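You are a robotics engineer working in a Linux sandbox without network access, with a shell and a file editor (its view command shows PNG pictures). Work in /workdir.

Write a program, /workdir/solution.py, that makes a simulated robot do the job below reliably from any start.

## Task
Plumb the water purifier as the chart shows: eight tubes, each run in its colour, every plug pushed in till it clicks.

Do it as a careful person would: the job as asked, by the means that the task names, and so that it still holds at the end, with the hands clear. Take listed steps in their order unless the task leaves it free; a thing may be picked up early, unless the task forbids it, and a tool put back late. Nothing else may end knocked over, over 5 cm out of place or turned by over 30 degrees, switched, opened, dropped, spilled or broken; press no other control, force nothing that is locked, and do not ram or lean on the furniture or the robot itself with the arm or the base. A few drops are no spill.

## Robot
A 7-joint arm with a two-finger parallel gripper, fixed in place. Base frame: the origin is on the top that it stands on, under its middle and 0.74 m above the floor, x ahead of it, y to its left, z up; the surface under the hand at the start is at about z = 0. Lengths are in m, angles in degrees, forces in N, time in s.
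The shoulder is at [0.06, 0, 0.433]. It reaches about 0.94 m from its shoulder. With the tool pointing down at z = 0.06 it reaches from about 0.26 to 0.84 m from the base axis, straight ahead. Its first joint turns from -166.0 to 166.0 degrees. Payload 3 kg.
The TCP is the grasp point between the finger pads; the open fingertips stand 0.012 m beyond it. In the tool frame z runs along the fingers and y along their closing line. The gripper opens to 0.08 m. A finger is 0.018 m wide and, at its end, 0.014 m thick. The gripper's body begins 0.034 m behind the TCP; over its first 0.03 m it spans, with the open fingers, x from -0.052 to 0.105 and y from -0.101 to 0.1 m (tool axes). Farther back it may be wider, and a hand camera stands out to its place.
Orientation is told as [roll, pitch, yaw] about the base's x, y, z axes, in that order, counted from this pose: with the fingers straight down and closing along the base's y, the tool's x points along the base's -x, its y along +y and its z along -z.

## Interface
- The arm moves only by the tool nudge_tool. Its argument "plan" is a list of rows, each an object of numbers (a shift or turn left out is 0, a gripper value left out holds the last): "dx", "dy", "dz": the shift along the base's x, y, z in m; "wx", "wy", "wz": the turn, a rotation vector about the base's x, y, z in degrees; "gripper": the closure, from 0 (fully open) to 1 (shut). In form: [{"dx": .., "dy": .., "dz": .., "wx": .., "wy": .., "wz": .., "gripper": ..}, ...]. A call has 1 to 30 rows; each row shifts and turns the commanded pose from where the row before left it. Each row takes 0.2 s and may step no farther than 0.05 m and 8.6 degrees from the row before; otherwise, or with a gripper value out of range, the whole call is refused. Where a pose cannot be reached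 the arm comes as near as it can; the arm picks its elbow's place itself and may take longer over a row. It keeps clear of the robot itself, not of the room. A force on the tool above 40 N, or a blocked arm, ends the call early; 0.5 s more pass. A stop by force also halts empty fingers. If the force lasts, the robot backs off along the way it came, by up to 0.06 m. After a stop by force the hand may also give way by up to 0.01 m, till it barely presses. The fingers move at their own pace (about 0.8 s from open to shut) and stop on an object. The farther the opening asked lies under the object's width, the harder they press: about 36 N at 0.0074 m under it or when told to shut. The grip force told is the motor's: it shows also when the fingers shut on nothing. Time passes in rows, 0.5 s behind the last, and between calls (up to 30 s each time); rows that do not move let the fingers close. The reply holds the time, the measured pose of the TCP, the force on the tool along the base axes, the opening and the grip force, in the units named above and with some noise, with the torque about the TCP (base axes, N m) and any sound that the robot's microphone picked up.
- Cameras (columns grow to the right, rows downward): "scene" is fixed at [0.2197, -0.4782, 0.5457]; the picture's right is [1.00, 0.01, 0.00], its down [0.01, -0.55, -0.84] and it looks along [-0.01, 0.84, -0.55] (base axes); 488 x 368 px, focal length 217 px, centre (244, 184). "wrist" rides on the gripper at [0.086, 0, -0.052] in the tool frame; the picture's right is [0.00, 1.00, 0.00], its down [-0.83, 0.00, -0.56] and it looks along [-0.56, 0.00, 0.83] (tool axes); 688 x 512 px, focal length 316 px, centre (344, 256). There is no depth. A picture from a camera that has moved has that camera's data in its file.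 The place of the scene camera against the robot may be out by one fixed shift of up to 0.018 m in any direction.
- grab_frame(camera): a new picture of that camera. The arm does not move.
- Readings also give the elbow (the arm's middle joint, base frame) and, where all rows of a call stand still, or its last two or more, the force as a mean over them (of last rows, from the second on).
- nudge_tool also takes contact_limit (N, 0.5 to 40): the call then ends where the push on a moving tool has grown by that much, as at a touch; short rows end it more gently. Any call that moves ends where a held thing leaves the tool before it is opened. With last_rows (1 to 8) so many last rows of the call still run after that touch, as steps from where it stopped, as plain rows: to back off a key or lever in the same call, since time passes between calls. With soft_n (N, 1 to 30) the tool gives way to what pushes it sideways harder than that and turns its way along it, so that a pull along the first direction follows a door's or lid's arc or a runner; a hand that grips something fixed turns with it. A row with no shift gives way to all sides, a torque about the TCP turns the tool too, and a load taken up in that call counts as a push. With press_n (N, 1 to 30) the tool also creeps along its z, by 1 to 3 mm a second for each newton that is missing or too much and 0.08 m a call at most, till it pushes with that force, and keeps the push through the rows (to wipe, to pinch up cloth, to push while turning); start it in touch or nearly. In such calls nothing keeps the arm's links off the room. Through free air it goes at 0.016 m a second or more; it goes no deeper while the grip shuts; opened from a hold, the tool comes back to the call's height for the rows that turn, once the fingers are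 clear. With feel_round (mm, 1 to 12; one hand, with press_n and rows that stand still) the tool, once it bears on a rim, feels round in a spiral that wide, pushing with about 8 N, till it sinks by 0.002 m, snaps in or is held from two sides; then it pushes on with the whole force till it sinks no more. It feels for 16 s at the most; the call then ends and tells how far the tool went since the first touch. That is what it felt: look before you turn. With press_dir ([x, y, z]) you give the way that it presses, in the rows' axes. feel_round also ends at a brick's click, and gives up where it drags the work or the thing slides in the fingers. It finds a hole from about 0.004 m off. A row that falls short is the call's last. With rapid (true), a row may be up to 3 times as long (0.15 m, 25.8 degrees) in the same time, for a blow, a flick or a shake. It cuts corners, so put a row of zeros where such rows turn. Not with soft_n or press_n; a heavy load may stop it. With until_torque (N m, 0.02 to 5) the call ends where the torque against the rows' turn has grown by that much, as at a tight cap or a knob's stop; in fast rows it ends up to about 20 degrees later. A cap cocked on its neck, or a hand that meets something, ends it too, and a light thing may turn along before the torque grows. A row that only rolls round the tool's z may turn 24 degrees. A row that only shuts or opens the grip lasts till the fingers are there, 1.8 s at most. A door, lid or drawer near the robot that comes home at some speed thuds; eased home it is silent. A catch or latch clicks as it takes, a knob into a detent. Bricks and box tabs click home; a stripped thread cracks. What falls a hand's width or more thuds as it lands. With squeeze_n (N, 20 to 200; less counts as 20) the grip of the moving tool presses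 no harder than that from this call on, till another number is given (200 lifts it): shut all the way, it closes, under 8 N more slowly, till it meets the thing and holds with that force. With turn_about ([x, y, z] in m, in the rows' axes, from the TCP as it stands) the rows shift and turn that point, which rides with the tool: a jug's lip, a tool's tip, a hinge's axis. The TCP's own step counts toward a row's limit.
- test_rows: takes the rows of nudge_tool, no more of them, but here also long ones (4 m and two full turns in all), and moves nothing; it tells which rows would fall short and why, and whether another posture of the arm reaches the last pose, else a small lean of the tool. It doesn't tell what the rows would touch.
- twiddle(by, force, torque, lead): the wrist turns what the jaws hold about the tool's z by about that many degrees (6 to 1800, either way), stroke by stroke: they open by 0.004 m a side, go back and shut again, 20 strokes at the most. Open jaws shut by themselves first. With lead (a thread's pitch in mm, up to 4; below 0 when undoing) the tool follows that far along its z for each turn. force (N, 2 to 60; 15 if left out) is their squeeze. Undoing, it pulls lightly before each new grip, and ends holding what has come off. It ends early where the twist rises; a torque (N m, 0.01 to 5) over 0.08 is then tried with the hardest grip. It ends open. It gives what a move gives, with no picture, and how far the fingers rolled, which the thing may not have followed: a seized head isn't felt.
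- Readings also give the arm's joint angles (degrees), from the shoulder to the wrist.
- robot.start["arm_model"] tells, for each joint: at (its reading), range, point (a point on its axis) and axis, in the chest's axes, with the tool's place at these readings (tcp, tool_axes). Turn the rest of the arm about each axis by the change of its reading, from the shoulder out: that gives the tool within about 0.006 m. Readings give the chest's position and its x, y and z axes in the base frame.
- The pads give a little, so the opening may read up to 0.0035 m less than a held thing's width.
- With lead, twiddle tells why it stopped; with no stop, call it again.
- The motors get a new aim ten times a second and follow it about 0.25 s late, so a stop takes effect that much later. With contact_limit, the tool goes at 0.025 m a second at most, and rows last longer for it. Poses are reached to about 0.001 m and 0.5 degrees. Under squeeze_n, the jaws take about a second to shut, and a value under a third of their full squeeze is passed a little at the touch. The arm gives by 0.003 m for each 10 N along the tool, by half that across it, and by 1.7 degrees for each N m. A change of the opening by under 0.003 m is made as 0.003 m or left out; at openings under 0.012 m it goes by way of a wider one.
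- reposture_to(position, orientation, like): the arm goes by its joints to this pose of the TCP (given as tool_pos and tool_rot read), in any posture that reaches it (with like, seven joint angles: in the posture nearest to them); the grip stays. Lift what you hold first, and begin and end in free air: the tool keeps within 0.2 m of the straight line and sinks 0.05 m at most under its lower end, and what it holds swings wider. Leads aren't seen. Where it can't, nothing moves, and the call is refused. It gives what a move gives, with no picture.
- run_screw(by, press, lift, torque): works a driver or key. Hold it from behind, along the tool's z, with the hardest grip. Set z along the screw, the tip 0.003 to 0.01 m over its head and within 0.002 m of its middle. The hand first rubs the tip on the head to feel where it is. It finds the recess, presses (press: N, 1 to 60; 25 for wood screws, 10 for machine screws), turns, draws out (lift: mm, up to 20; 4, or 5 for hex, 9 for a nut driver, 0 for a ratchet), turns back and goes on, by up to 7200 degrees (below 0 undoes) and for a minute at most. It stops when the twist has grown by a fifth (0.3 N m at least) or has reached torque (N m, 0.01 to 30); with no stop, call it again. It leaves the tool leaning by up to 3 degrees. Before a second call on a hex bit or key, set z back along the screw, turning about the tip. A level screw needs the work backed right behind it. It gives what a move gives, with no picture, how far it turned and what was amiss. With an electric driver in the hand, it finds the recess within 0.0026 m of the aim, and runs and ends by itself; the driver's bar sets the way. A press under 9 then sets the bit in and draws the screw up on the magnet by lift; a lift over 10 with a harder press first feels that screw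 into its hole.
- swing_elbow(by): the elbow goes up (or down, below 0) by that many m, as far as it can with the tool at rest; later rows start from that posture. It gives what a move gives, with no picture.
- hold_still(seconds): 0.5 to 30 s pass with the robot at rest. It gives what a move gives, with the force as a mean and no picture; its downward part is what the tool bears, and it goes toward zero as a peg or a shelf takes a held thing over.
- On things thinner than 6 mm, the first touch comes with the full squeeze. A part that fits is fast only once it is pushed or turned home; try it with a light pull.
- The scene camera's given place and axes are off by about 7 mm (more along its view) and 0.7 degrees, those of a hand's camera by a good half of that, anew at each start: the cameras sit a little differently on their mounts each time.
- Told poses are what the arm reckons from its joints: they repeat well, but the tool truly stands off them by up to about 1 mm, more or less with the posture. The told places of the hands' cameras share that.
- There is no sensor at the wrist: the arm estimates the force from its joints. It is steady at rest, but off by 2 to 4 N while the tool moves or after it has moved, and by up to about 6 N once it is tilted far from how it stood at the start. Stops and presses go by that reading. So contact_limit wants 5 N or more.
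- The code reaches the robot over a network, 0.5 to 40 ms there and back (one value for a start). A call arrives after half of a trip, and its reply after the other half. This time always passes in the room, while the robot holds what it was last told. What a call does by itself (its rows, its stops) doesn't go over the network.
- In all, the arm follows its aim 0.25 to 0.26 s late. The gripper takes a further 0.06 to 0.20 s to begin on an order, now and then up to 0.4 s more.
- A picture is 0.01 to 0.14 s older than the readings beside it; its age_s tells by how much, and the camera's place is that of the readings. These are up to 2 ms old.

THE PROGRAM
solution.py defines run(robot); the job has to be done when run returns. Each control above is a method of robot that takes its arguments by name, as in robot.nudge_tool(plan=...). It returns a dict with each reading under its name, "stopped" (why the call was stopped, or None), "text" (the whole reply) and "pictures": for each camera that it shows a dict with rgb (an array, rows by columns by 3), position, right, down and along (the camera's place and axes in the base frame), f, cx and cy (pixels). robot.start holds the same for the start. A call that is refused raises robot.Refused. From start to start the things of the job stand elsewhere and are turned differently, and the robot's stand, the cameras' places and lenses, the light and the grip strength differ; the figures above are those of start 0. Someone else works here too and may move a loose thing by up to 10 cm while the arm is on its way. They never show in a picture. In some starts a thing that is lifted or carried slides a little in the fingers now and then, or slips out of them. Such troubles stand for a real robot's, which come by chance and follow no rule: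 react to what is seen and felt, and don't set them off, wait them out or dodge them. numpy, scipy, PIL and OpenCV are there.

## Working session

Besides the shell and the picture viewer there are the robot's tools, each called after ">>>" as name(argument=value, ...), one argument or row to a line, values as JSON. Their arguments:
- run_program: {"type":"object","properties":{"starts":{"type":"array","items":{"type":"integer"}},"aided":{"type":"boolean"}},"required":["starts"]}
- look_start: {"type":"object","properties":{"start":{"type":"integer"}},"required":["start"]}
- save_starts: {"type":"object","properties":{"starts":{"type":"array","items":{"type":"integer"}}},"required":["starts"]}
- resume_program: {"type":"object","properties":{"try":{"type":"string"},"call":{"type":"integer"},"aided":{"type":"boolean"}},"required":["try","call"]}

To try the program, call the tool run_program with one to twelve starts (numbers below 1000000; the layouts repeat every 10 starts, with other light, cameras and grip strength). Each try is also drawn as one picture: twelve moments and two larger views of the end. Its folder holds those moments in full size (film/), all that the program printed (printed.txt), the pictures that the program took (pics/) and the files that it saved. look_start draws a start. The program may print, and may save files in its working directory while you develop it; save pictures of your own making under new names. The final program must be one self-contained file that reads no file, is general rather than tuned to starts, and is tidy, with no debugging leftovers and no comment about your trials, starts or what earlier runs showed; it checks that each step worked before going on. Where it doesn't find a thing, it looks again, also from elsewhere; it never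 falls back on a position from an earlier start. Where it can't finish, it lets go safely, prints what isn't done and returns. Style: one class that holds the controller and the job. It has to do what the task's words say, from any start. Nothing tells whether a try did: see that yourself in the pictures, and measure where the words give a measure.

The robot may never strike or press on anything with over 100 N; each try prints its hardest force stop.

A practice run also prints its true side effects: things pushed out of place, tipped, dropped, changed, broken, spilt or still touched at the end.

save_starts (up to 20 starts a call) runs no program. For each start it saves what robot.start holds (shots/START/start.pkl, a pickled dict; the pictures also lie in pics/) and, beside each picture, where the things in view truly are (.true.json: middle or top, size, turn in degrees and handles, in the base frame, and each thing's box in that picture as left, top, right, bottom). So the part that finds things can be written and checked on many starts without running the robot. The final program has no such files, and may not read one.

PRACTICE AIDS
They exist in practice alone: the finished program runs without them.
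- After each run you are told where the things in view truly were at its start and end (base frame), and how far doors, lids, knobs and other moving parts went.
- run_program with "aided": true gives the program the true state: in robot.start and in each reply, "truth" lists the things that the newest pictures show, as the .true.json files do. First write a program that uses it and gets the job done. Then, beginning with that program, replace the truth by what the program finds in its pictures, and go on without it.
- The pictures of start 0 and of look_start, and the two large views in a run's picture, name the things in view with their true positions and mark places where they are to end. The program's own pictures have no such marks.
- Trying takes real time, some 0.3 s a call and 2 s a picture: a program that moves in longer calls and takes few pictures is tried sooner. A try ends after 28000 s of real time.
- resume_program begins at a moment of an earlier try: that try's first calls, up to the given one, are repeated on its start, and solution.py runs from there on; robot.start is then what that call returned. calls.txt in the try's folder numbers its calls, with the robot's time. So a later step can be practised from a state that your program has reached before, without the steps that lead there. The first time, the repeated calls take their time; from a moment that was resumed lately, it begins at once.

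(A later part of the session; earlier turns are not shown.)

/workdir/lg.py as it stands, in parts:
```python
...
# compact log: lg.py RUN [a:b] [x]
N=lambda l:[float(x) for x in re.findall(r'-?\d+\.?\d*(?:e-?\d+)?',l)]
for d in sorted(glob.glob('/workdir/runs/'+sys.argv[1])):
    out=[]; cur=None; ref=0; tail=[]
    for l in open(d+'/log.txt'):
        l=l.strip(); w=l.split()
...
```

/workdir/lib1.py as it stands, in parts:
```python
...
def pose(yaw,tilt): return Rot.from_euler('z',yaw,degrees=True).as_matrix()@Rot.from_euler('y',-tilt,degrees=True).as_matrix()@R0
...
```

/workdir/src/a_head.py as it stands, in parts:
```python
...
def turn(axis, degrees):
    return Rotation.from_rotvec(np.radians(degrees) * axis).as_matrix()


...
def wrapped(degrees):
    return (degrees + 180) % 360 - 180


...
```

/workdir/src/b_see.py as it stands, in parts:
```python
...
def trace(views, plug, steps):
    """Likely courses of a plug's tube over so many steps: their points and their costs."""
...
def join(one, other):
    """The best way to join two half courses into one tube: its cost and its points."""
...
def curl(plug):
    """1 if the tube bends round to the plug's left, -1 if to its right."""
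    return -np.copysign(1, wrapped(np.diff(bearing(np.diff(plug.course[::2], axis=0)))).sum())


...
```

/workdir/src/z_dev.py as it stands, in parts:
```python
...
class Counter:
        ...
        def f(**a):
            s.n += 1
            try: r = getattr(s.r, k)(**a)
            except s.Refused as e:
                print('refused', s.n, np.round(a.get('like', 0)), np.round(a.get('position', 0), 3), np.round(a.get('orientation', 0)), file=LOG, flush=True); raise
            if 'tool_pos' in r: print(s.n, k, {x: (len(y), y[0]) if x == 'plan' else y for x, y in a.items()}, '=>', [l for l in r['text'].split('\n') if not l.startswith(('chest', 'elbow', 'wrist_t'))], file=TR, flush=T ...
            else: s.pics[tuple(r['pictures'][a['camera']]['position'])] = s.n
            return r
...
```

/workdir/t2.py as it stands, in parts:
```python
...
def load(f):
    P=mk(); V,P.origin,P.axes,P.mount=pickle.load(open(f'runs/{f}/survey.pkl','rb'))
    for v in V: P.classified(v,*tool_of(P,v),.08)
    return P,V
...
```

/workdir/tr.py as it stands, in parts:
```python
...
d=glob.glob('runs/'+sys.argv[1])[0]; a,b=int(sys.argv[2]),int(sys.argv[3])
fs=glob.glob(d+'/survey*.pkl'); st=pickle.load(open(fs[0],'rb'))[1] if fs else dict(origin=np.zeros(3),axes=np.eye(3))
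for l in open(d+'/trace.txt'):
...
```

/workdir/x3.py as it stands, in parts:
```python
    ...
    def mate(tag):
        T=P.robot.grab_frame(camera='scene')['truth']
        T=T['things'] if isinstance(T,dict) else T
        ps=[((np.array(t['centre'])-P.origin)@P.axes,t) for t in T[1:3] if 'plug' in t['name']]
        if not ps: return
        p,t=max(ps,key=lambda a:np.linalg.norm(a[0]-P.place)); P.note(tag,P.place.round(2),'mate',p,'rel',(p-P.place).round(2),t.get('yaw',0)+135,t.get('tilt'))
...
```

View /workdir/v/a.png

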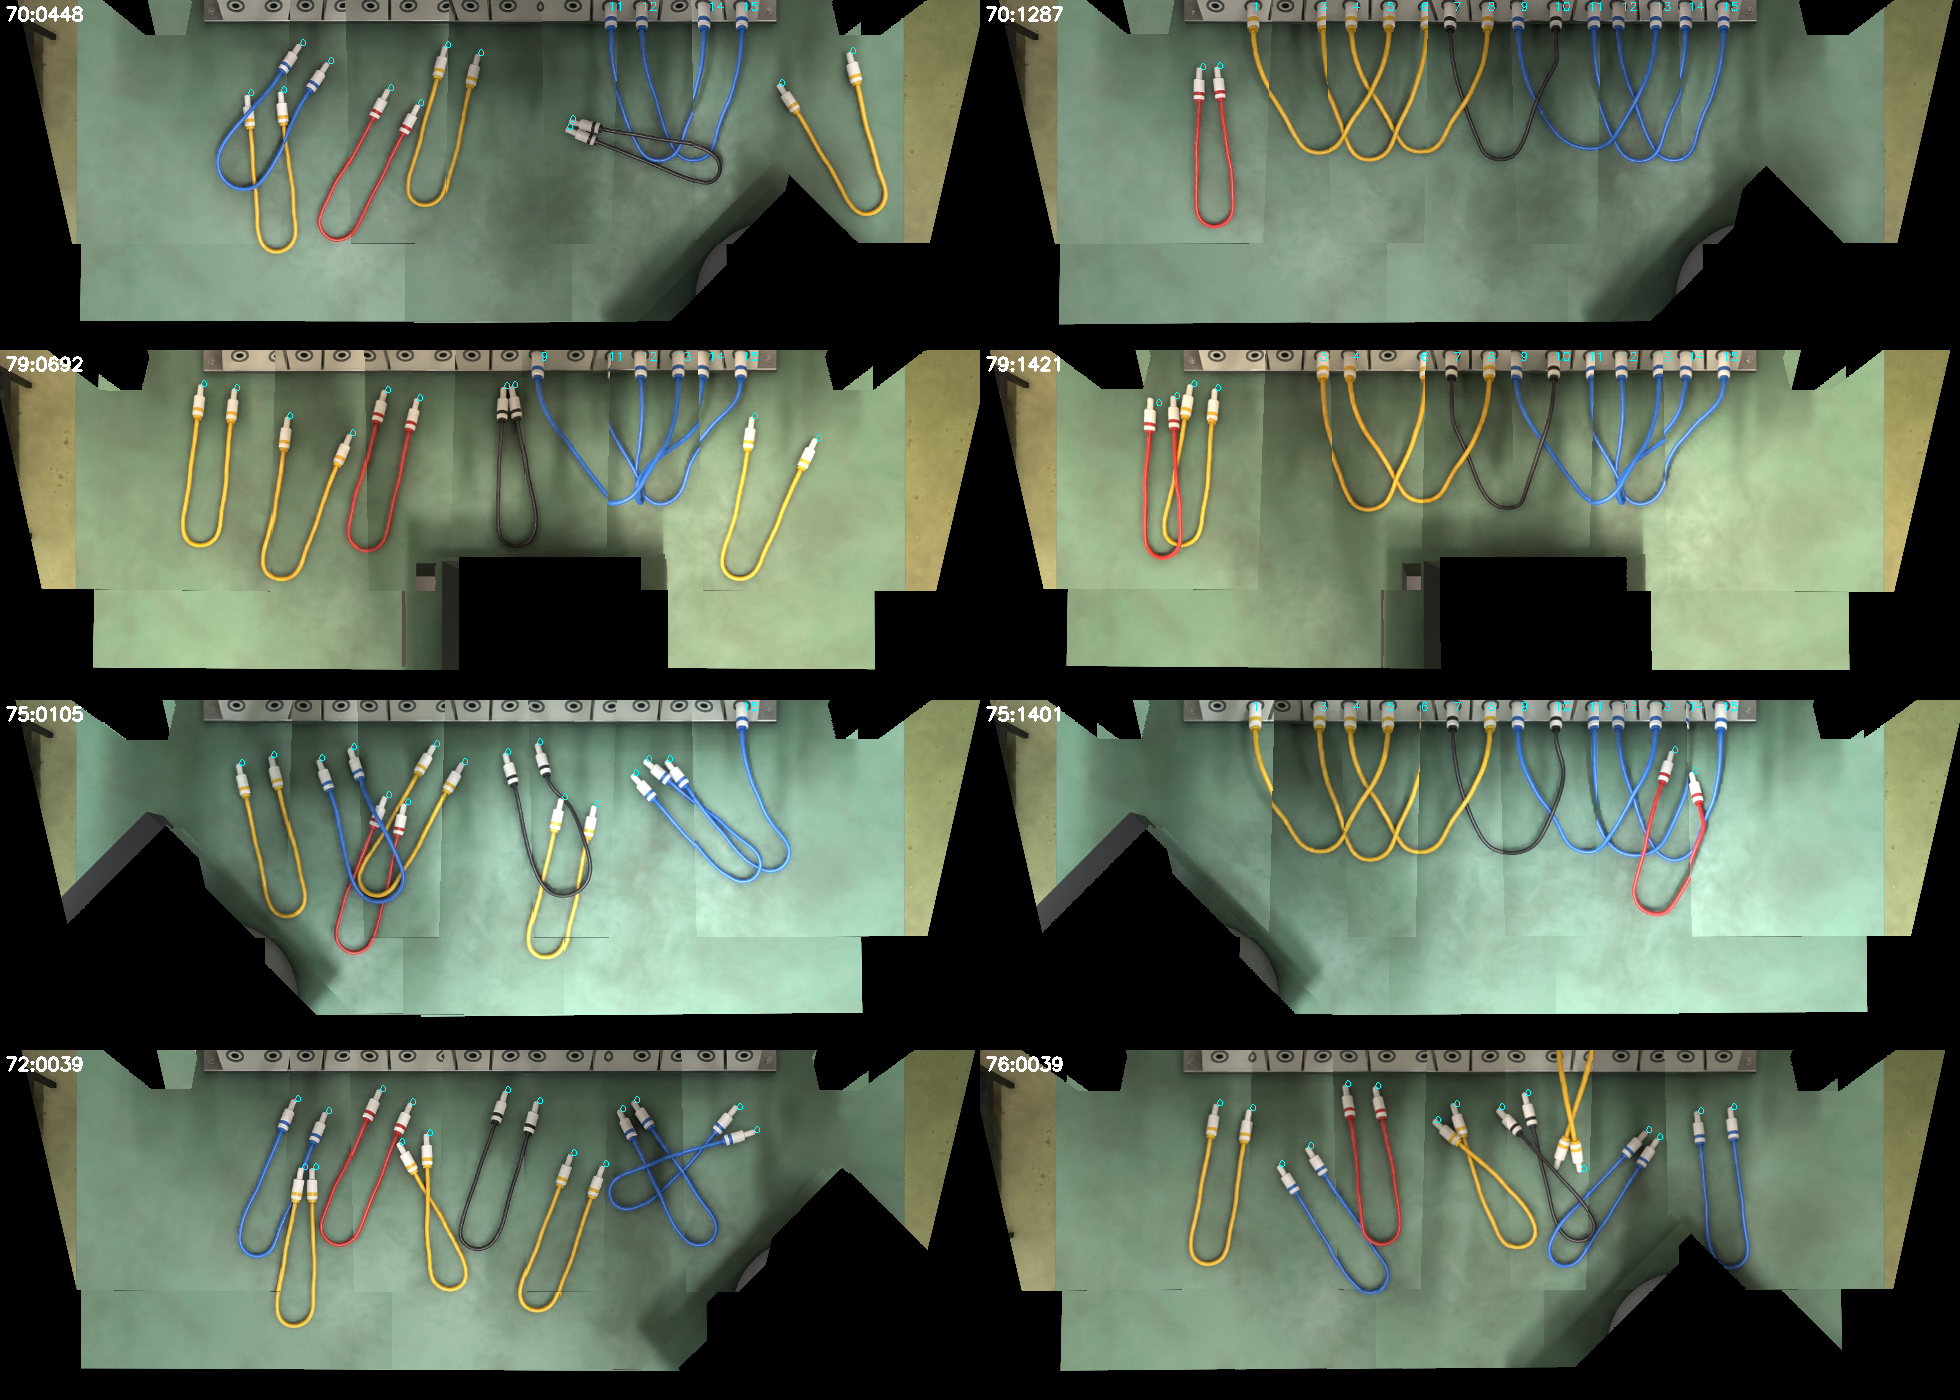

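```bash
cd /workdir; cat > pk.py <<'E'
# landing statistics of parkings
from dv import *
import re
N=lambda l:[float(x) for x in re.findall(r'-?\d+\.?\d*(?:e-?\d+)?',l)]
rows=[]
for d in sorted(glob.glob('runs/'+sys.argv[1])):
    L=open(d+'/log.txt').read().split('\n'); fs=sorted(glob.glob(d+'/survey*.pkl')); ns=[int(f[-8:-4]) for f in fs]
    for k,l in enumerate(L):
        if l.startswith('=='): n=int(l.split()[-1])
        if l.startswith('PARK') and not any(x.startswith('TROUBLE') for x in L[k+1:k+3]) and ns.index(n)+1<len(ns):
            m=N(l); col=l.split()[1]; i=ns.index(n); A,B=(pickle.load(open(f,'rb'))[0][1] for f in fs[i:i+2])
            a=min(A,key=lambda p:np.linalg.norm(p.centre-m[:3])); s=curl(a); yaw=m[12] if len(m)>12 else 0
            b=min((p for p in B if p.colour==col and p.port is None and curl(p)==s),key=lambda p:np.linalg.norm(p.centre[:2]-m[7:9]),default=None)
            if b is None or m[11]!=1: continue
            R=turn(Z,yaw); e=(b.centre-np.r_[m[7:9],0])@R*[1,s,1]; f=(b.mate.centre-np.r_[m[7:9],0])@R*[1,s,1]
            rows.append((m[5],'%3.0f:%.0f,%.0f,%.0f°/%.0f,%.0f'%(m[5]*1e3,e[0]*1e3,e[1]*1e3,wrapped(b.pose[3]-yaw)*s,f[0]*1e3,f[1]*1e3)))
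print(' '.join(r for _,r in sorted(rows)))
E
python3 pk.py '029*'; cat > st.py <<'E'
import sys,glob,re,ast
for d in sorted(glob.glob('/workdir/runs/'+sys.argv[1])):
  for l in open(d+'/trace.txt'):
    if 'stopped' in l and ('contact_limit' not in l or ": 12}" in l):
        D={x.split(':')[0]:x.split(':',1)[1] for x in ast.literal_eval(l.split('=>')[1].strip()) if ':' in x}
        print(d[-2:],*l.split()[:2],D['tool_pos'],D['tool_rot'],D['force'],re.sub(r'\.\d','',D['joint angles']),re.search("stopped[^']*",l)[0][:70])
E
python3 st.py '029*' | head -20; grep -A3 "^== blu" runs/029_start71/log.txt | sed -n 5,12p | cut -c1-120; cat tr.py | head -20
```

```text
  8:-0,2,3°/-6,67   8:-1,-0,3°/-5,72   8:-1,0,10°/-33,86   8:-1,3,30°/-33,29   8:-10,9,17°/-37,80   8:-2,2,13°/-44,96   8:-2,6,11°/-29,83   8:-20,-38,6°/-115,-120   8:-3,5,11°/-26,80   8:-4,2,20°/-62,84   8:-5,-0,1°/-16,56   8:-5,0,23°/-19,-91   8:-6,-9,-32°/40,-24   8:-6,3,26°/-62,67   8:-6,6,28°/-55,67   8:-7,7,26°/-54,65   8:-8,-58,-14°/1,47   8:-81,-84,-53°/-4,-4   8:-9,4,31°/-79,73   8:-9,7,28°/-63,68   8:0,1,12°/-19,73   8:0,3,11°/-29,83   8:1,-2,10°/-30,82   8:1,-3,5°/-22,80   8:1,5,8°/-18,-35  44:-11,-47,-3°/5,-20  44:-11,20,54°/-2,-13  44:-11,34,30°/-1,11  44:-15,29,38°/1,7  44:-2,30,18°/-2,-5  44:-2,4,-4°/-7,35  44:-2,64,34°/7,38  44:-3,32,21°/-3,3  44:-5,12,-39°/8,27  44:11,-32,30°/-11,-14  44:13,-18,29°/-6,-1  44:24,-49,17°/-5,-9  44:3,-15,11°/-0,9  44:3,-19,5°/1,5  44:3,2,-9°/-5,37  44:4,-47,0°/1,2  44:5,-26,2°/-6,0  44:9,1,35°/-13,13  53:-26,-45,-49°/-6,-16  53:-6,35,32°/1,7  53:0,-20,11°/-16,-1  53:1,-21,8°/-2,7  62:-0,14,30°/-1,1  62:-1,-22,8°/-2,8  62:2,-4,24°/-7,13  62:4,-9,21°/22,9  71:-7,-3,17°/-7,18  71:1,2,1°/-8,25  80:-0,-13,15°/-2,16  98:-17,-72,-22°/-10,-36  98:0,-37,4°/-1,10  98:4,4,27°/-3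,20 107:4,18,31°/-1,35 116:-2,1,17°/-4,18 116:-2,27,36°/8,3 116:-6,3,16°/-6,21 116:-9,19,26°/-3,-9 125:-12,-13,15°/-8,9 125:-2,-18,-9°/-7,5 125:-6,33,32°/5,12 125:-7,2,16°/-3,-24 125:-7,4,17°/-1,-19 125:0,21,11°/-7,-10 134:-1,-7,-2°/-5,14 134:-3,-24,-11°/-9,3 134:-6,4,17°/-2,-19 143:-0,-8,-4°/-24,-35 143:-13,5,20°/-8,-32 152:-4,11,22°/-91,-116
70 1014 nudge_tool  [0.6804, 0.3153, 0.0549]  [0.0, -22.0, -38.4]  [-0.7, -2.3, -1.1]  [68, 73, -44, 88, 41, 31, 54] stopped in row 1: the held thing left the tool; the commanded pose is 
73 345 nudge_tool  [0.0875, -0.241, 0.0124]  [0.1, 0.0, -30.8]  [0.2, 0.9, 0.2]  [1, 64, -41, 155, 126, 47, -126] stopped in row 1: the force on the tool passed its limit at 40 N (the 
73 1706 nudge_tool  [0.4863, 0.1154, 0.079]  [0.1, 0.1, -40.0]  [-0.9, 0.3, -1.4]  [86, 62, -57, 135, 90, 48, -0] stopped in row 2: the held thing left the tool; the commanded pose is 
75 121 nudge_tool  [0.6756, -0.4163, 0.1342]  [0.6, 0.3, -17.6]  [2.5, 7.8, -4.5]  [-64, 70, 47, 69, -51, 61, 5] stopped in row 2: the force on the tool changed by as much as was aske
75 1092 nudge_tool  [0.2595, 0.2025, 0.0273]  [0.3, -0.1, 45.2]  [-0.7, -0.4, 1.2]  [-34, 60, 45, 152, -117, 43, 72] stopped in row 1: the force on the tool changed by as much as was aske
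75 1436 nudge_tool  [0.2603, 0.0826, 0.023]  [-0.4, -0.3, 12.9]  [-0.4, 2.2, 4.4]  [-57, 56, 37, 158, -129, 41, 90] stopped in row 1: the force on the tool changed by as much as was aske
75 1735 nudge_tool  [0.307, 0.021, 0.0234]  [0.3, 0.3, 49.1]  [-0.8, 1.2, 5.0]  [-80, 62, 43, 156, -123, 47, 27] stopped in row 2: the force on the tool changed by as much as was aske
79 955 nudge_tool  [0.3066, 0.0535, 0.0125]  [0.0, -0.4, -6.4]  [-1.2, 0.8, -0.2]  [89, 59, -39, 153, 124, 40, -59] stopped in row 1: the force on the tool passed its limit at 40 N (the 
relook [ -0.091  -0.357   0.007 340.946  -0.357] [-0.3 -0.7  0.8  0.5  1. ] 0.97
TROUBLE no way was found to move the tube
TROUBLE2 the arm found no way along the row
== blue -> 15 found 16 cert 41 like 1.0 t 163.5 call 120
relook [ -0.091  -0.357   0.007 340.855  -0.009] [-0.2  0.2  1.3  1.1  0.4] 0.96
TROUBLE no way was found to move the tube
TROUBLE2 the arm found no way along the row
== blue -> 15 found 16 cert 41 like 1.0 t 196.7 call 149
import sys,re,ast,glob,numpy as np,pickle
from dv import *
d=glob.glob('runs/'+sys.argv[1])[0]; a,b=int(sys.argv[2]),int(sys.argv[3])
fs=glob.glob(d+'/survey*.pkl'); st=pickle.load(open(fs[0],'rb'))[1] if fs else dict(origin=np.zeros(3),axes=np.eye(3))
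for l in open(d+'/trace.txt'):
    n=int(l.split()[0])
    if a<=n<=b:
        h,t=l.split('=>'); t=ast.literal_eval(t.strip()); D={x.split(':')[0]:x.split(':',1)[1] for x in t if ':' in x}
        g=lambda k:np.array(ast.literal_eval(D[k].strip()))
        R=st['axes'].T@Rotation.from_euler('xyz',g('tool_rot'),degrees=True).as_matrix(); e=Rotation.from_matrix(R).as_euler('ZYX',degrees=True)*[1,-1,1]
        arg=eval(h[h.index('{'):].strip()); s=''
        if 'plan' in arg:
            k,r=arg['plan']; s=f"{(k*np.array([r.get(x,0) for x in ('dx','dy','dz')])@st['axes']*1000).round(1)}"+(f" cl{arg['contact_limit']}" if 'contact_limit' in arg else '')+(' g%.2f'%r['gripper'] if 'gripper' in r else '')
        else: s='like'+str(np.round(arg['like']).astype(int))
        print(n,re.sub(' +',' ',f"{s} > {((g('tool_pos')-st['origin'])@st['axes']*1000).round(1)} {e.round(0)} F{(g('force')@st['axes']).round(0)} {g('joint angles').round().astype(int) if len(sys.argv)>4 else ''}"),*[x[:40] for x in t if x.startswith(('stopp','heard','row'))])
```

```bash
cd /workdir && wc -l src/*.py && cat src/a_head.py
```

```text
  217 src/a_head.py
  439 src/b_see.py
  368 src/c_arm.py
   68 src/d_survey.py
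  136 src/e_plan.py
  297 src/f_work.py
   38 src/z_dev.py
   16 src/z_exp.py
 1579 total
"""Plumb the water purifier: run eight tubes between its sixteen push-in ports.

Once the purifier is found, all places are in its frame: the origin is on the table
under the middle of the port face, x goes into the face, y to the left and z up.
"""
from itertools import combinations, product
from types import SimpleNamespace

import cv2
import numpy as np
from scipy.ndimage import map_coordinates
from scipy.optimize import least_squares
from scipy.spatial.distance import cdist
from scipy.spatial.transform import Rotation

PORTS = ["SEDIMENT IN", "SEDIMENT OUT", "FEED OUT", "PUMP IN", "PUMP OUT", "CARBON IN",
         "CARBON OUT", "DRAIN IN", "MEMBRANE IN", "PURE", "WASTE", "LAMP IN", "LAMP OUT",
         "METER IN", "METER OUT", "TAP IN"]
# The chart's runs in the order of work, from right to left: colour, right port, left port.
CHART = [("blue", 15, 12), ("blue", 14, 11), ("blue", 13, 9), ("black", 10, 7),
         ("yellow", 8, 4), ("yellow", 6, 3), ("yellow", 5, 1), ("red", 2, 0)]
COLOURS = ("red", "yellow", "black", "blue")
PITCH, PORT_HEIGHT, RING = 0.048, 0.040, 0.0116
TIP, SHOULDER, COLLET = 0.022, 0.006, 0.026
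TUBE_STEPS, TUBE_STEP, WIDTH = 42, 0.009, 0.06

X, Y, Z = np.eye(3)
DOWN = np.diag([-1.0, 1.0, -1.0])
POLE = np.array([-0.16, 0.15])
STAND = np.array([[-0.21, -0.135, 0.064], [0.152, 0.195, 0.102]])
CAMERA = np.array([0.086, 0.0, -0.052])
SIGHT = np.array([-0.56, 0.0, 0.83])
OPEN, TILT, HOVER, CARRY, HANG = 0.08, 22, 0.05, 0.10, 0.385
SHOWING = np.array([-0.012, 0, -0.003])
GOOD_GRIP = np.array([0.018, 0, -0.008, 0, 0])


class Trouble(Exception):
    """A step did not work out."""


# ---------------------------------------------------------------- geometry

def unit(v):
    return v / np.maximum(np.linalg.norm(v, axis=-1, keepdims=True), 1e-12)


def turn(axis, degrees):
    return Rotation.from_rotvec(np.radians(degrees) * axis).as_matrix()


def aim(yaw, tilt):
    """Tool axes with the hand facing along yaw and the fingers tilted forward by tilt."""
    return turn(Z, yaw) @ turn(Y, -tilt) @ DOWN


def rotation_between(start, end):
    """Rotation vector, in degrees, that takes one set of axes to another."""
    return np.degrees(Rotation.from_matrix(end @ start.T).as_rotvec())


def bearing(v):
    return np.degrees(np.arctan2(v[..., 1], v[..., 0]))


def wrapped(degrees):
    return (degrees + 180) % 360 - 180


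def port_place(index):
    return np.multiply.outer((7.5 - np.asarray(index)) * PITCH, Y) + PORT_HEIGHT * Z


def port_y(index):
    return (7.5 - index) * PITCH


def grid(xs, ys, zs):
    return np.array(list(product(xs, ys, zs)), float)


def box_distance(points, low, high):
    """Distance of points from an upright box, below zero inside it."""
    beyond = np.maximum(np.subtract(low, points), np.subtract(points, high))
    return np.linalg.norm(np.maximum(beyond, 0), axis=-1) + np.minimum(beyond.max(-1), 0)


def finger_points(opening):
    """Points on the outline of both fingers, in the tool frame."""
    sides = opening / 2 + np.array([0.0, 0.007, 0.014])
    return grid([-0.009, 0, 0.009], np.r_[sides, -sides], [0.012, -0.004, -0.02])


def body_points():
    """Points on the outline of the gripper's body, its bracket and its camera, in the tool frame."""
    across = np.linspace(-0.101, 0.101, 21)
    return np.vstack([grid([-0.021, 0, 0.021], across, [-0.034]),
                      grid([-0.03, 0.03], across[::4], [-0.065, -0.11]),
                      grid([-0.052], [-0.03, 0, 0.03], [-0.057, -0.11]),
                      grid([-0.05, 0.05], [-0.05, 0.05], [-0.15, -0.25]),
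                      grid([0.076, 0.104], [-0.014, 0.014], [-0.044, -0.062]),
                      grid([0.089], [-0.014, 0.014], [-0.034])])


# ---------------------------------------------------------------- pictures

def project(view, points):
    seen = (points - view.origin) @ view.axes
    return seen[..., :2] / np.maximum(seen[..., 2:], 1e-3) * view.focal + view.centre


def rays(view, pixels):
    flat = (pixels - view.centre) / view.focal
    return np.concatenate([flat, np.ones_like(flat[..., :1])], -1) @ view.axes.T


def at_height(view, pixels, z):
    ray = rays(view, pixels)
    return view.origin + ray * (z - view.origin[2]) / np.minimum(ray[..., 2:], -1e-3)


def sample(view, image, points, outside=np.nan):
    """Values of a one-channel image at the places where the points are seen."""
    pixels = project(view, points)
    return map_coordinates(image, [pixels[..., 1], pixels[..., 0]], order=1, cval=outside)


def ring_likeness(view, centres, along):
    """Correlation with a port's ring pattern at each centre, on a face running along `along`."""
    radii = np.array([0.001, 0.0025, 0.0062, 0.0089, 0.0102, 0.0132, 0.0145])
    shade = np.repeat([0.1, 0.1, 0.9, 0.4, 0.4, 1.0, 1.0], 12)
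    angles = np.arange(12) * np.pi / 6
    spokes = np.outer(np.cos(angles), along) + np.outer(np.sin(angles), Z)
    seen = sample(view, view.grey, centres[:, None] + (radii[:, None, None] * spokes).reshape(-1, 3))
    return np.nan_to_num(unit(seen - seen.mean(1, keepdims=True)) @ unit(shade - shade.mean()))


def find_row(view):
    """The best row of ports in a view: (its score, a port's place, the bearing into the face)."""
    dark = cv2.GaussianBlur(view.grey, (0, 0), 3.0) - cv2.GaussianBlur(view.grey, (0, 0), 1.0)
    rows, cols = np.nonzero((dark == cv2.dilate(dark, np.ones((5, 5)))) & (dark > 6))
    spots = at_height(view, np.c_[cols, rows].astype(float), PORT_HEIGHT)
    spots = spots[np.linalg.norm(spots - view.origin, axis=1) < 0.7]
    best = 0, None, None
    if len(spots) < 3:
        return best
    likeness = np.max([ring_likeness(view, spots, turn(Z, a) @ Y) for a in range(-90, 90, 15)], 0)
    spots = spots[likeness > 0.7]
    for a, b in combinations(spots, 2):
        if abs(np.linalg.norm(b - a) / PITCH - 1) > 0.1:
            continue
        origin, step = a, b - a
        for reach in (2, 5, 16):
            index = np.round((spots - origin) @ step / (step @ step))
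            near = np.linalg.norm(spots - origin - np.outer(index, step), axis=1) < 0.005
            near &= np.abs(index) <= reach
            if len(set(index[near])) < 3:
                break
            step, origin = np.polyfit(index[near], spots[near], 1)
        else:
            score = np.maximum(0, ring_likeness(view, spots[near], unit(step)) - 0.7).sum()
            if score > best[0]:
                inward = np.cross(step, Z)
                inward *= np.sign(inward @ (origin - view.origin))
                best = score, origin + step * np.round(np.median(index[near])), float(bearing(inward))
    return best


def ring_edges(view, centre, reach=0.002):
    """Spokes of a ring on the face, and how far outside its radius the rim is seen on each."""
    angles = np.arange(48) * np.pi / 24
    spokes = np.outer(np.cos(angles), Y) + np.outer(np.sin(angles), Z)
    offsets = np.linspace(-reach, reach, 33)
    seen = sample(view, view.grey, centre + (RING + offsets)[:, None] * spokes[:, None])
    rise = np.gradient(cv2.GaussianBlur(np.log(seen + 10), (0, 0), sigmaX=2, sigmaY=1e-3), axis=1)
    peak, good = subsample_peak(rise)
    good &= np.nan_to_num(seen[:, -4:].mean(1)) > 1.25 * np.nan_to_num(seen[:, :4].mean(1))
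    return spokes[good], np.interp(peak[good], np.arange(33), offsets)


def subsample_peak(profiles):
    """Place of each row's highest value, between samples, and whether it is a true peak."""
    good = np.isfinite(profiles).all(1)
    profiles = np.nan_to_num(profiles)
    top = profiles.argmax(1)
    good &= (top > 0) & (top < profiles.shape[1] - 1)
    top = np.clip(top, 1, profiles.shape[1] - 2)
    left, mid, right = (profiles[np.arange(len(top)), top + k] for k in (-1, 0, 1))
    return top + 0.5 * (left - right) / np.minimum(left - 2 * mid + right, -1e-9), good


def robust_fit(design, values, scale):
    """Linear fit that disregards outliers: the solution and its residuals."""
    weights = np.ones(len(values))
    for width in (4, 2, 1, 1, 1, 1):
        solution = np.linalg.lstsq(design * weights[:, None], values * weights, rcond=None)[0]
        residuals = values - design @ solution
        weights = 1 / (1 + (residuals / (scale * width)) ** 2)
    return solution, residuals


def find_ring(view, expected, reach):
    """Middle of the open port within reach of the expected place on the face, or None."""
    steps = np.arange(-reach, reach + 1e-6, 0.001)
    trials = expected + np.array([(0, y, z) for y, z in product(steps, steps)])
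    likeness = ring_likeness(view, trials, Y)
    if likeness.max() < 0.8:
        return None
    centre = trials[likeness.argmax()]
    for _ in range(2):
        spokes, offsets = ring_edges(view, centre)
        if len(spokes) < 36:
            return None
        shift, residuals = robust_fit(np.c_[spokes[:, 1:], np.ones(len(spokes))], offsets, 0.0004)
        centre = centre + [0, shift[0], shift[1]]
    return centre if np.median(np.abs(residuals)) < 0.0006 else None
```

```bash
cd /workdir && cat src/c_arm.py
```

```text
class Plumber:
    """Holds the robot's controls and does the job."""

    def __init__(self, robot):
        self.robot = robot
        self.last = robot.start
        self.origin, self.axes = np.zeros(3), np.eye(3)
        self.mount = np.zeros(6)
        self.side = 1
        self.random = np.random.default_rng(0)
        model = robot.start["arm_model"]
        chest, chest_axes = np.array(robot.start["chest position"]), np.array(robot.start["chest axes"])
        self.arm = SimpleNamespace(
            at=np.array(model["at"]), limits=np.array(model["range"]).T,
            points=np.array(model["point"]) @ chest_axes + chest,
            axes=unit(np.array(model["axis"]) @ chest_axes),
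            tcp=np.array(model["tcp"]) @ chest_axes + chest,
            tool=(np.array(model["tool_axes"]) @ chest_axes).T)
        self.plugged = set()
        self.setbacks, self.trying = [], None
        self.steps_spent = dict.fromkeys(CHART, 0)
        self.table_colour = None

    # ------------------------------------------------------------ readings

    @property
    def place(self):
        return (np.array(self.last["tool_pos"]) - self.origin) @ self.axes

    @property
    def tool(self):
        return self.axes.T @ Rotation.from_euler("xyz", self.last["tool_rot"], degrees=True).as_matrix() @ DOWN

    @property
    def hand(self):
        """Axes that ride with the tool and are level when it has its usual tilt."""
        return self.tool @ aim(0, TILT).T

    @property
    def joints(self):
        return np.array(self.last["joint angles"], float)

    @property
    def force(self):
        return np.array(self.last["force"]) @ self.axes

    # ------------------------------------------------------------ kinematics

    def forward(self, joints):
        """Tool place and axes, and each joint's point and axis, for rows of angles (base frame)."""
        arm, count = self.arm, len(joints)
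        angles = np.radians(joints - arm.at)[..., None, None]
        spin, shift = np.tile(np.eye(3), (count, 1, 1)), np.zeros((count, 3))
        points, axes = np.zeros((2, count, 7, 3))
        for i in range(7):
            points[:, i], axes[:, i] = spin @ arm.points[i] + shift, spin @ arm.axes[i]
            cross = np.cross(np.eye(3), arm.axes[i])
            spin = spin @ (np.eye(3) + np.sin(angles[:, i]) * cross + (1 - np.cos(angles[:, i])) * (cross @ cross))
            shift = points[:, i] - spin @ arm.points[i]
        return spin @ arm.tcp + shift, spin @ arm.tool, points, axes

    def solve(self, place, tools, seeds, rounds):
        """Postures that reach a pose from the seeds, how awkward each is, and the way its elbow can swing."""
        place, tools = self.origin + self.axes @ place, self.axes @ tools
        joints = np.array(seeds)
        for _ in range(rounds):
            tcp, held, points, axes = self.forward(joints)
            error = np.c_[place - tcp, 0.15 * np.cross(held, tools, axis=-2).sum(-1)]
            jacobian = np.concatenate([np.cross(axes, tcp[:, None] - points), 0.3 * axes], 2)
            normal = jacobian.transpose(0, 2, 1) @ jacobian + 1e-4 * np.eye(6)
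            step = np.degrees(jacobian @ np.linalg.solve(normal, error[..., None]))[..., 0]
            step *= np.minimum(1, 20 / np.maximum(np.abs(step).max(1, keepdims=True), 1e-9))
            joints = np.clip(joints + step, *self.arm.limits)
        missed = np.linalg.norm(error, axis=1) > 0.001
        return joints, np.where(missed, np.inf, self.awkwardness(joints, points)), np.linalg.svd(jacobian)[0][..., -1]

    def awkwardness(self, joints, points):
        """Low with the joints off their limits and the elbow out to one side, clear of the pole."""
        low, high = self.arm.limits
        margin = np.minimum(joints - low, high - joints)
        shoulder, elbow, wrist = points[:, 1], points[:, 3], points[:, 4]
        line = unit(wrist - shoulder)
        left = unit(np.cross(Z, line))
        swivel = np.degrees(np.arctan2(((elbow - shoulder) * left).sum(1),
                                       ((elbow - shoulder) * np.cross(line, left)).sum(1)))
        pole = np.min([np.linalg.norm(p[:, :2] - POLE, axis=1)
                       for p in (elbow, points[:, 2], (elbow + shoulder) / 2)], 0)
        return ((3 * np.maximum(0, 1 - margin / 20) ** 3 + 8 * np.maximum(0, 1 - margin / 6) ** 2).sum(1)
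                + 2 * np.maximum(0, 1 - joints[:, 1] / 20) ** 2 + 2 * np.maximum(0, 1 - joints[:, 5] / 10) ** 2
                + 4 * np.maximum(0, (60 - joints[:, 3]) / 30) ** 2 + np.maximum(0, (joints[:, 3] - 158) / 7) ** 2
                + 4 * np.maximum(0, (0.18 - pole) / 0.07) ** 3
                + 0.8 * ((swivel - 50 * self.side) / 45) ** 2)

    def extend(self, steps, place, tools, moves, line):
        """Add the steps that the moves (step before, lean, swing) lead to, keeping the cheapest of like ones."""
        parents, leans, _ = zip(*moves)
        seeds = [parent.joints + swing * parent.swing for parent, _, swing in moves]
        joints, awkward, swings = self.solve(place, tools[list(leans)], seeds, 6)
        change = joints - [parent.joints for parent in parents]
        costs = 0.3 * awkward + 0.08 * np.array(leans) + 0.0002 * (change ** 2).sum(1) + [step.cost for step in parents]
        added = {}
        for k in np.argsort(costs):
            key = (leans[k], *np.round(joints[k, [0, 4, 6]] / 14))
            possible = awkward[k] < max(9, parents[k].awkward + 1) and np.abs(change[k]).max() < 45
            if possible and (key not in steps or costs[k] < steps[key].cost):
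                steps[key] = added[key] = SimpleNamespace(
                    place=place, tool=tools[leans[k]], joints=joints[k], swing=swings[k], lean=leans[k],
                    cost=costs[k], awkward=awkward[k], parent=parents[k], line=line)
        return added.values()

    def steps_to(self, place, tools, before, swings, line):
        """The ways to reach a place from the steps before, with any of the tools and so many elbow swings."""
        steps = {}
        moves = [(step, lean, 0) for step in before for lean in range(len(tools)) if abs(lean - step.lean) <= 1]
        for _ in range(swings + 1):
            if moves:
                added = self.extend(steps, place, np.array(tools), moves, line)
                moves = [(step, step.lean, swing) for step in added for swing in (-20, 20)]
        return sorted(steps.values(), key=lambda step: step.cost + step.awkward)[:100]

    # ------------------------------------------------------------ moving

    def clearance(self, points):
        """How far each point is from the purifier, its chart, its plugs and the robot's stand."""
        x, y, z = np.moveaxis(points, -1, 0)
        gaps = [box_distance(points, [0, -0.39, -1], [1, 0.39, 0.175]),
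                box_distance(points, [-0.008, -0.42, -1], [1, 0.42, 0.005]),
                np.maximum(0.9 * (0.045 + 0.43 * np.maximum(z - 0.13, 0) - x), z - 0.47),
                box_distance(points @ self.axes.T + self.origin, *STAND)]
        for port in self.plugged:
            gaps.append(np.linalg.norm([np.minimum(x + COLLET, 0), y - port_y(port), z - PORT_HEIGHT], axis=0) - 0.0075)
        return np.min(gaps, 0)

    def hand_clearance(self, place, tool, opening):
        return self.clearance(place + np.vstack([finger_points(opening), body_points()]) @ tool.T).min()

    def nudge(self, shift=(0, 0, 0), spin=(0, 0, 0), opening=None, step=0.04, rest=0, **options):
        """Shift and turn the tool in a straight line, in rows no longer than step."""
        count = int(max(1, np.ceil(np.linalg.norm(shift) / step), np.ceil(np.linalg.norm(spin) / 8)))
        values = np.r_[self.axes @ shift, self.axes @ spin] / count
        row = dict(zip(("dx", "dy", "dz", "wx", "wy", "wz"), values.tolist()))
        if opening is not None:
            row["gripper"] = max(0.0, 1 - opening / OPEN)
        rows = [row] * count + [{"dx": 0.0}] * rest
        for first in range(0, len(rows), 30):
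            self.last = self.robot.nudge_tool(plan=rows[first:first + 30], **options)
            if self.last["stopped"]:
                break
        return self.last["stopped"]

    def slide_to(self, place, tool=None, **options):
        spin = np.zeros(3) if tool is None else rotation_between(self.tool, tool)
        return self.nudge(place - self.place, spin, **options)

    def settle(self, place, tool, within=0.0004):
        """Bring the tool to a nearby pose as exactly as the arm's friction lets it."""
        self.slide_to(place, tool, step=0.01)
        for _ in range(4):
            if np.abs(place - self.place).max() > within:
                self.nudge(0.7 * (place - self.place))

    def set_fingers(self, opening):
        self.nudge(opening=opening)

    def route(self, poses, start=None, plain=0):
        """The least awkward steps along straight lines through the poses, or None if they are out of reach.

        In free air the elbow may swing and the hand may lean back, but not on the last `plain` lines.
        """
        if not start:
            awkward = self.awkwardness(self.joints[None], self.forward(self.joints[None])[2])[0]
            start = SimpleNamespace(place=self.place, tool=self.tool, joints=self.joints, swing=0, lean=0, cost=0,
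                                    awkward=awkward)
        ends, place, tool, swings = [start], start.place, start.tool, 10
        first_room = min(0.003, self.hand_clearance(place, tool, OPEN / 2) - 0.002)
        for line, (goal, goal_tool) in enumerate(poses, 1):
            spin = rotation_between(tool, goal_tool)
            count = int(max(1, np.ceil(np.linalg.norm(goal - place) / 0.06), np.ceil(np.linalg.norm(spin) / 12)))
            for k in range(1, count + 1):
                here, tools = place + (goal - place) * k / count, [turn(spin, k / count) @ tool]
                room = self.hand_clearance(here, tools[0], OPEN / 2)
                if room < (first_room if line == 1 else 0.003) and line <= len(poses) - plain:
                    return None
                free = line <= len(poses) - plain and here[2] > 0.04 and room > 0.012
                for back in (12, 24, 36, 48) if free and (line, k) != (len(poses) - plain, count) else ():
                    if self.hand_clearance(here, tools[0] @ turn(Y, back), OPEN / 2) < 0.012:
                        break
                    tools.append(tools[0] @ turn(Y, back))
                ends = self.steps_to(here, tools, ends, swings * free, line)
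                swings = 2 if free else swings
                if not ends:
                    return None
            place, tool = goal, goal_tool
        steps = [min(ends, key=lambda step: step.cost + 2 * step.awkward)]
        while steps[0].parent is not start:
            steps.insert(0, steps[0].parent)
        return steps

    def strays(self, joints):
        """How far the hand leaves its straight way when the joints run evenly to a posture."""
        places, tools, _, _ = self.forward(np.linspace(self.joints, joints, 5))
        marks = places[:, None] + np.array([[0, 0, 0], [0, 0.1, -0.03], [0, -0.1, -0.03]]) @ tools.transpose(0, 2, 1)
        return np.linalg.norm(marks - np.linspace(marks[0], marks[-1], 5), axis=-1).max()

    def follow(self, steps):
        """Go along a route in as few joint moves as keep close to it."""
        while steps:
            count = sum(step.line == steps[0].line for step in steps)
            while count > 1 and self.strays(steps[count - 1].joints) > 0.018:
                count -= 1
            while not self.reposture(steps[count - 1]):
                if count == 1:
                    self.slide_to(steps[0].place, steps[0].tool)
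                    break
                count //= 2
            if self.last["stopped"]:
                raise Trouble(f"a move was stopped ({self.last['stopped']})")
            if np.linalg.norm(self.place - steps[count - 1].place) > 0.015:
                raise Trouble("a move fell short")
            steps = steps[count:]

    def carry(self, steps):
        """Go along a route slowly with something in the hand, stopping if it catches."""
        for step in steps:
            if step.place is step.parent.place:
                self.reposture(step)
            else:
                self.slide_to(step.place, step.tool, contact_limit=12)
            if self.last["grip_width"] < 0.002:
                raise Trouble("it slipped out of the fingers")
            if self.last["stopped"]:
                raise Trouble(f"carrying was stopped ({self.last['stopped']})")

    def reposture(self, step):
        angles = Rotation.from_matrix(self.axes @ step.tool @ DOWN).as_euler("xyz", degrees=True)
        try:
            self.last = self.robot.reposture_to(position=(self.origin + self.axes @ step.place).tolist(),
                                                orientation=angles.tolist(), like=step.joints.tolist())
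        except self.robot.Refused:
            return False
        return True

    def way_to(self, place, tool, then=()):
        """A route that keeps above the tubes and off the purifier, comes down on a pose and goes plainly on."""
        def above(point, held):
            point = np.array([point[0], point[1], max(point[2], 0.12)])
            while self.hand_clearance(point, held, OPEN) < 0.025 and point[0] > -0.16:
                point[0] -= 0.01
            return point

        poses = [(above(self.place, self.tool), self.tool), (above(place, tool), tool)]
        poses = [pose for pose, end in zip(poses, (self.place, place)) if np.linalg.norm(pose[0] - end) > 0.005]
        poses.append((place, tool))
        steps = self.route(poses + list(then), plain=len(then))
        return ([step for step in steps if step.line <= len(poses)], steps[-1]) if steps else (None, None)

    def travel(self, place, tool):
        """Go to a pose; False, with nothing moved, if there is no way there."""
        way, _ = self.way_to(place, tool)
        self.follow(way)
        return bool(way)

    # ------------------------------------------------------------ finding the purifier

    def view_of(self, picture):
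        view = SimpleNamespace(
            rgb=picture["rgb"], grey=cv2.cvtColor(picture["rgb"], cv2.COLOR_RGB2GRAY).astype(np.float32),
            focal=picture["f"], centre=np.array([picture["cx"], picture["cy"]]) - 0.5,
            told_origin=np.array(picture["position"], float),
            told_axes=Rotation.from_matrix(np.c_[picture["right"], picture["down"], picture["along"]]).as_matrix())
        return self.placed(view)

    def placed(self, view):
        """The view with its camera where the calibration says that it truly is."""
        view.origin = (view.told_origin + view.told_axes @ self.mount[3:] - self.origin) @ self.axes
        view.axes = self.axes.T @ view.told_axes @ Rotation.from_rotvec(self.mount[:3]).as_matrix()
        return view

    def look(self):
        return self.view_of(self.robot.grab_frame(camera="wrist")["pictures"]["wrist"])

    def spot_purifier(self):
        """Set the frame on some port of the row, looking round from close to the base until the row is seen."""
        self.origin, self.axes = np.zeros(3), np.eye(3)
        best = find_row(self.look())
        side = np.copysign(1, -best[2] if best[0] > 0.1 and abs(best[2]) > 20 else self.place[1])
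        for azimuth, yaw in side * np.array([(20, -35), (45, -10), (-20, 35), (-45, 10), (0, 0), (70, 30), (-70, -30)]):
            if best[0] > 0.8:
                break
            self.slide_to(turn(Z, bearing(self.place)) @ [0.37, 0, max(self.place[2], 0.3)])
            while abs(azimuth - bearing(self.place)) > 35:
                heading = bearing(self.place) + np.copysign(30, azimuth - bearing(self.place))
                if self.slide_to(turn(Z, heading) @ [0.37, 0, 0.3], aim(0, 0)):
                    raise Trouble("the hand was stopped while looking round")
            self.slide_to(turn(Z, azimuth) @ [0.37, 0, 0.3], aim(yaw, 0))
            best = max(best, find_row(self.look()), key=lambda row: row[0])
            self.note('search', azimuth, yaw, best)
        if best[0] < 0.3:
            raise Trouble("the purifier was not found")
        self.origin, self.axes = best[1] * [1, 1, 0], turn(Z, best[2])
        self.side = -1 if best[2] > 20 else 1

    def unfold(self):
        """Reach out in free air and swing the elbow to its working side."""
        ahead, aside, _ = self.origin @ self.axes
        lateral = self.side * np.sqrt(max(0, 0.6 ** 2 - (ahead - 0.14) ** 2))
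        place = np.array([-0.14, lateral - aside, 0.28])
        self.slide_to(np.r_[min(self.place[0], -0.07), self.place[1], max(self.place[2], 0.2)], aim(0, -5))
        self.slide_to(place, aim(0, -5))
        self.follow(self.route([(place, aim(0, -10))]))

    def study(self, index, sightings, yaw, tilt, distance, roll=0):
        """Look at a port, add the ports that show to the sightings and refit; False if the view is out of reach."""
        for back, farther in product((0, 8, 16), (0, 0.03)):
            tool = turn(X, roll) @ aim(yaw, tilt - back)
            place = port_place(index) - tool @ (CAMERA + (distance + farther) * SIGHT)
            if self.hand_clearance(place, tool, OPEN) > 0.02 and self.travel(place, tool):
                view, reach = self.look(), 0.006 if len(sightings) > 25 else 0.012
                for near in index + np.arange(-7, 8):
                    centre = find_ring(view, port_place(near), reach)
                    if centre is not None:
                        sightings.append((view, near, project(view, centre)))
                self.adjust(sightings)
                self.note('study', index, round(yaw), tilt, back, np.array([k for v, k, _ in sightings if v is view]))
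                return True
        return False

    def calibrate(self):
        """Find all sixteen ports, and from them the purifier's frame and the camera's true mount."""
        sightings = []
        for index, yaw in ((7.5, 0), (5.5, 15), (9.5, -15), (3.5, 0), (11.5, 0)):
            if len(sightings) < 3:
                self.study(index, sightings, yaw, 0, 0.25)
        for attempt in range(12):
            seen = sorted(index for _, index, _ in sightings)
            if len(seen) < 3 or seen[-1] - seen[0] >= len(PORTS) - 1:
                break
            end, outward = (seen[0], 1) if attempt % 2 else (seen[-1], -1)
            yaw, distance = self.random.uniform([0, 0.21], [20, 0.26])
            any(self.study(end + outward * inward, sightings, outward * (yaw + 5 * inward), 5, distance)
                for inward in range(5))
        seen = sorted(index for _, index, _ in sightings)
        if not seen or seen[-1] - seen[0] != len(PORTS) - 1:
            raise Trouble("the row of ports was not seen from end to end")
        middle = min(seen[0] + np.arange(3, 13),
                     key=lambda index: abs(np.linalg.norm(self.origin + self.axes @ port_place(index)) - 0.62))
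        for pose in ((0, -25, 0.28), (35, 5, 0.22), (-35, 5, 0.22), (0, 25, 0.2, 15), (0, 25, 0.2, -15)):
            self.study(middle, sightings, *pose)
        self.origin = self.origin - self.axes @ (seen[0] * PITCH * Y)

    def adjust(self, sightings):
        """Fit the frame and the camera's mount to all sightings of ports so far."""
        origin, axes = self.origin, self.axes
        spread = np.r_[[0.007] * 3, [0.004] * 3, 0.0003]
        views = {id(view): view for view, _, _ in sightings}.values()

        def misfit(values):
            self.mount, self.origin = values[:6], origin + values[6:9]
            self.axes = turn(Z, np.degrees(values[9])) @ axes
            for view in views:
                self.placed(view)
            errors = [project(view, port_place(index)) - pixel for view, index, pixel in sightings]
            return np.r_[np.ravel(errors), 0.5 * np.r_[self.mount, self.origin[2]] / spread]

        fit = least_squares(misfit, np.r_[self.mount, np.zeros(4)], loss="soft_l1", f_scale=0.5, x_scale=0.001)
        misfit(fit.x)
```

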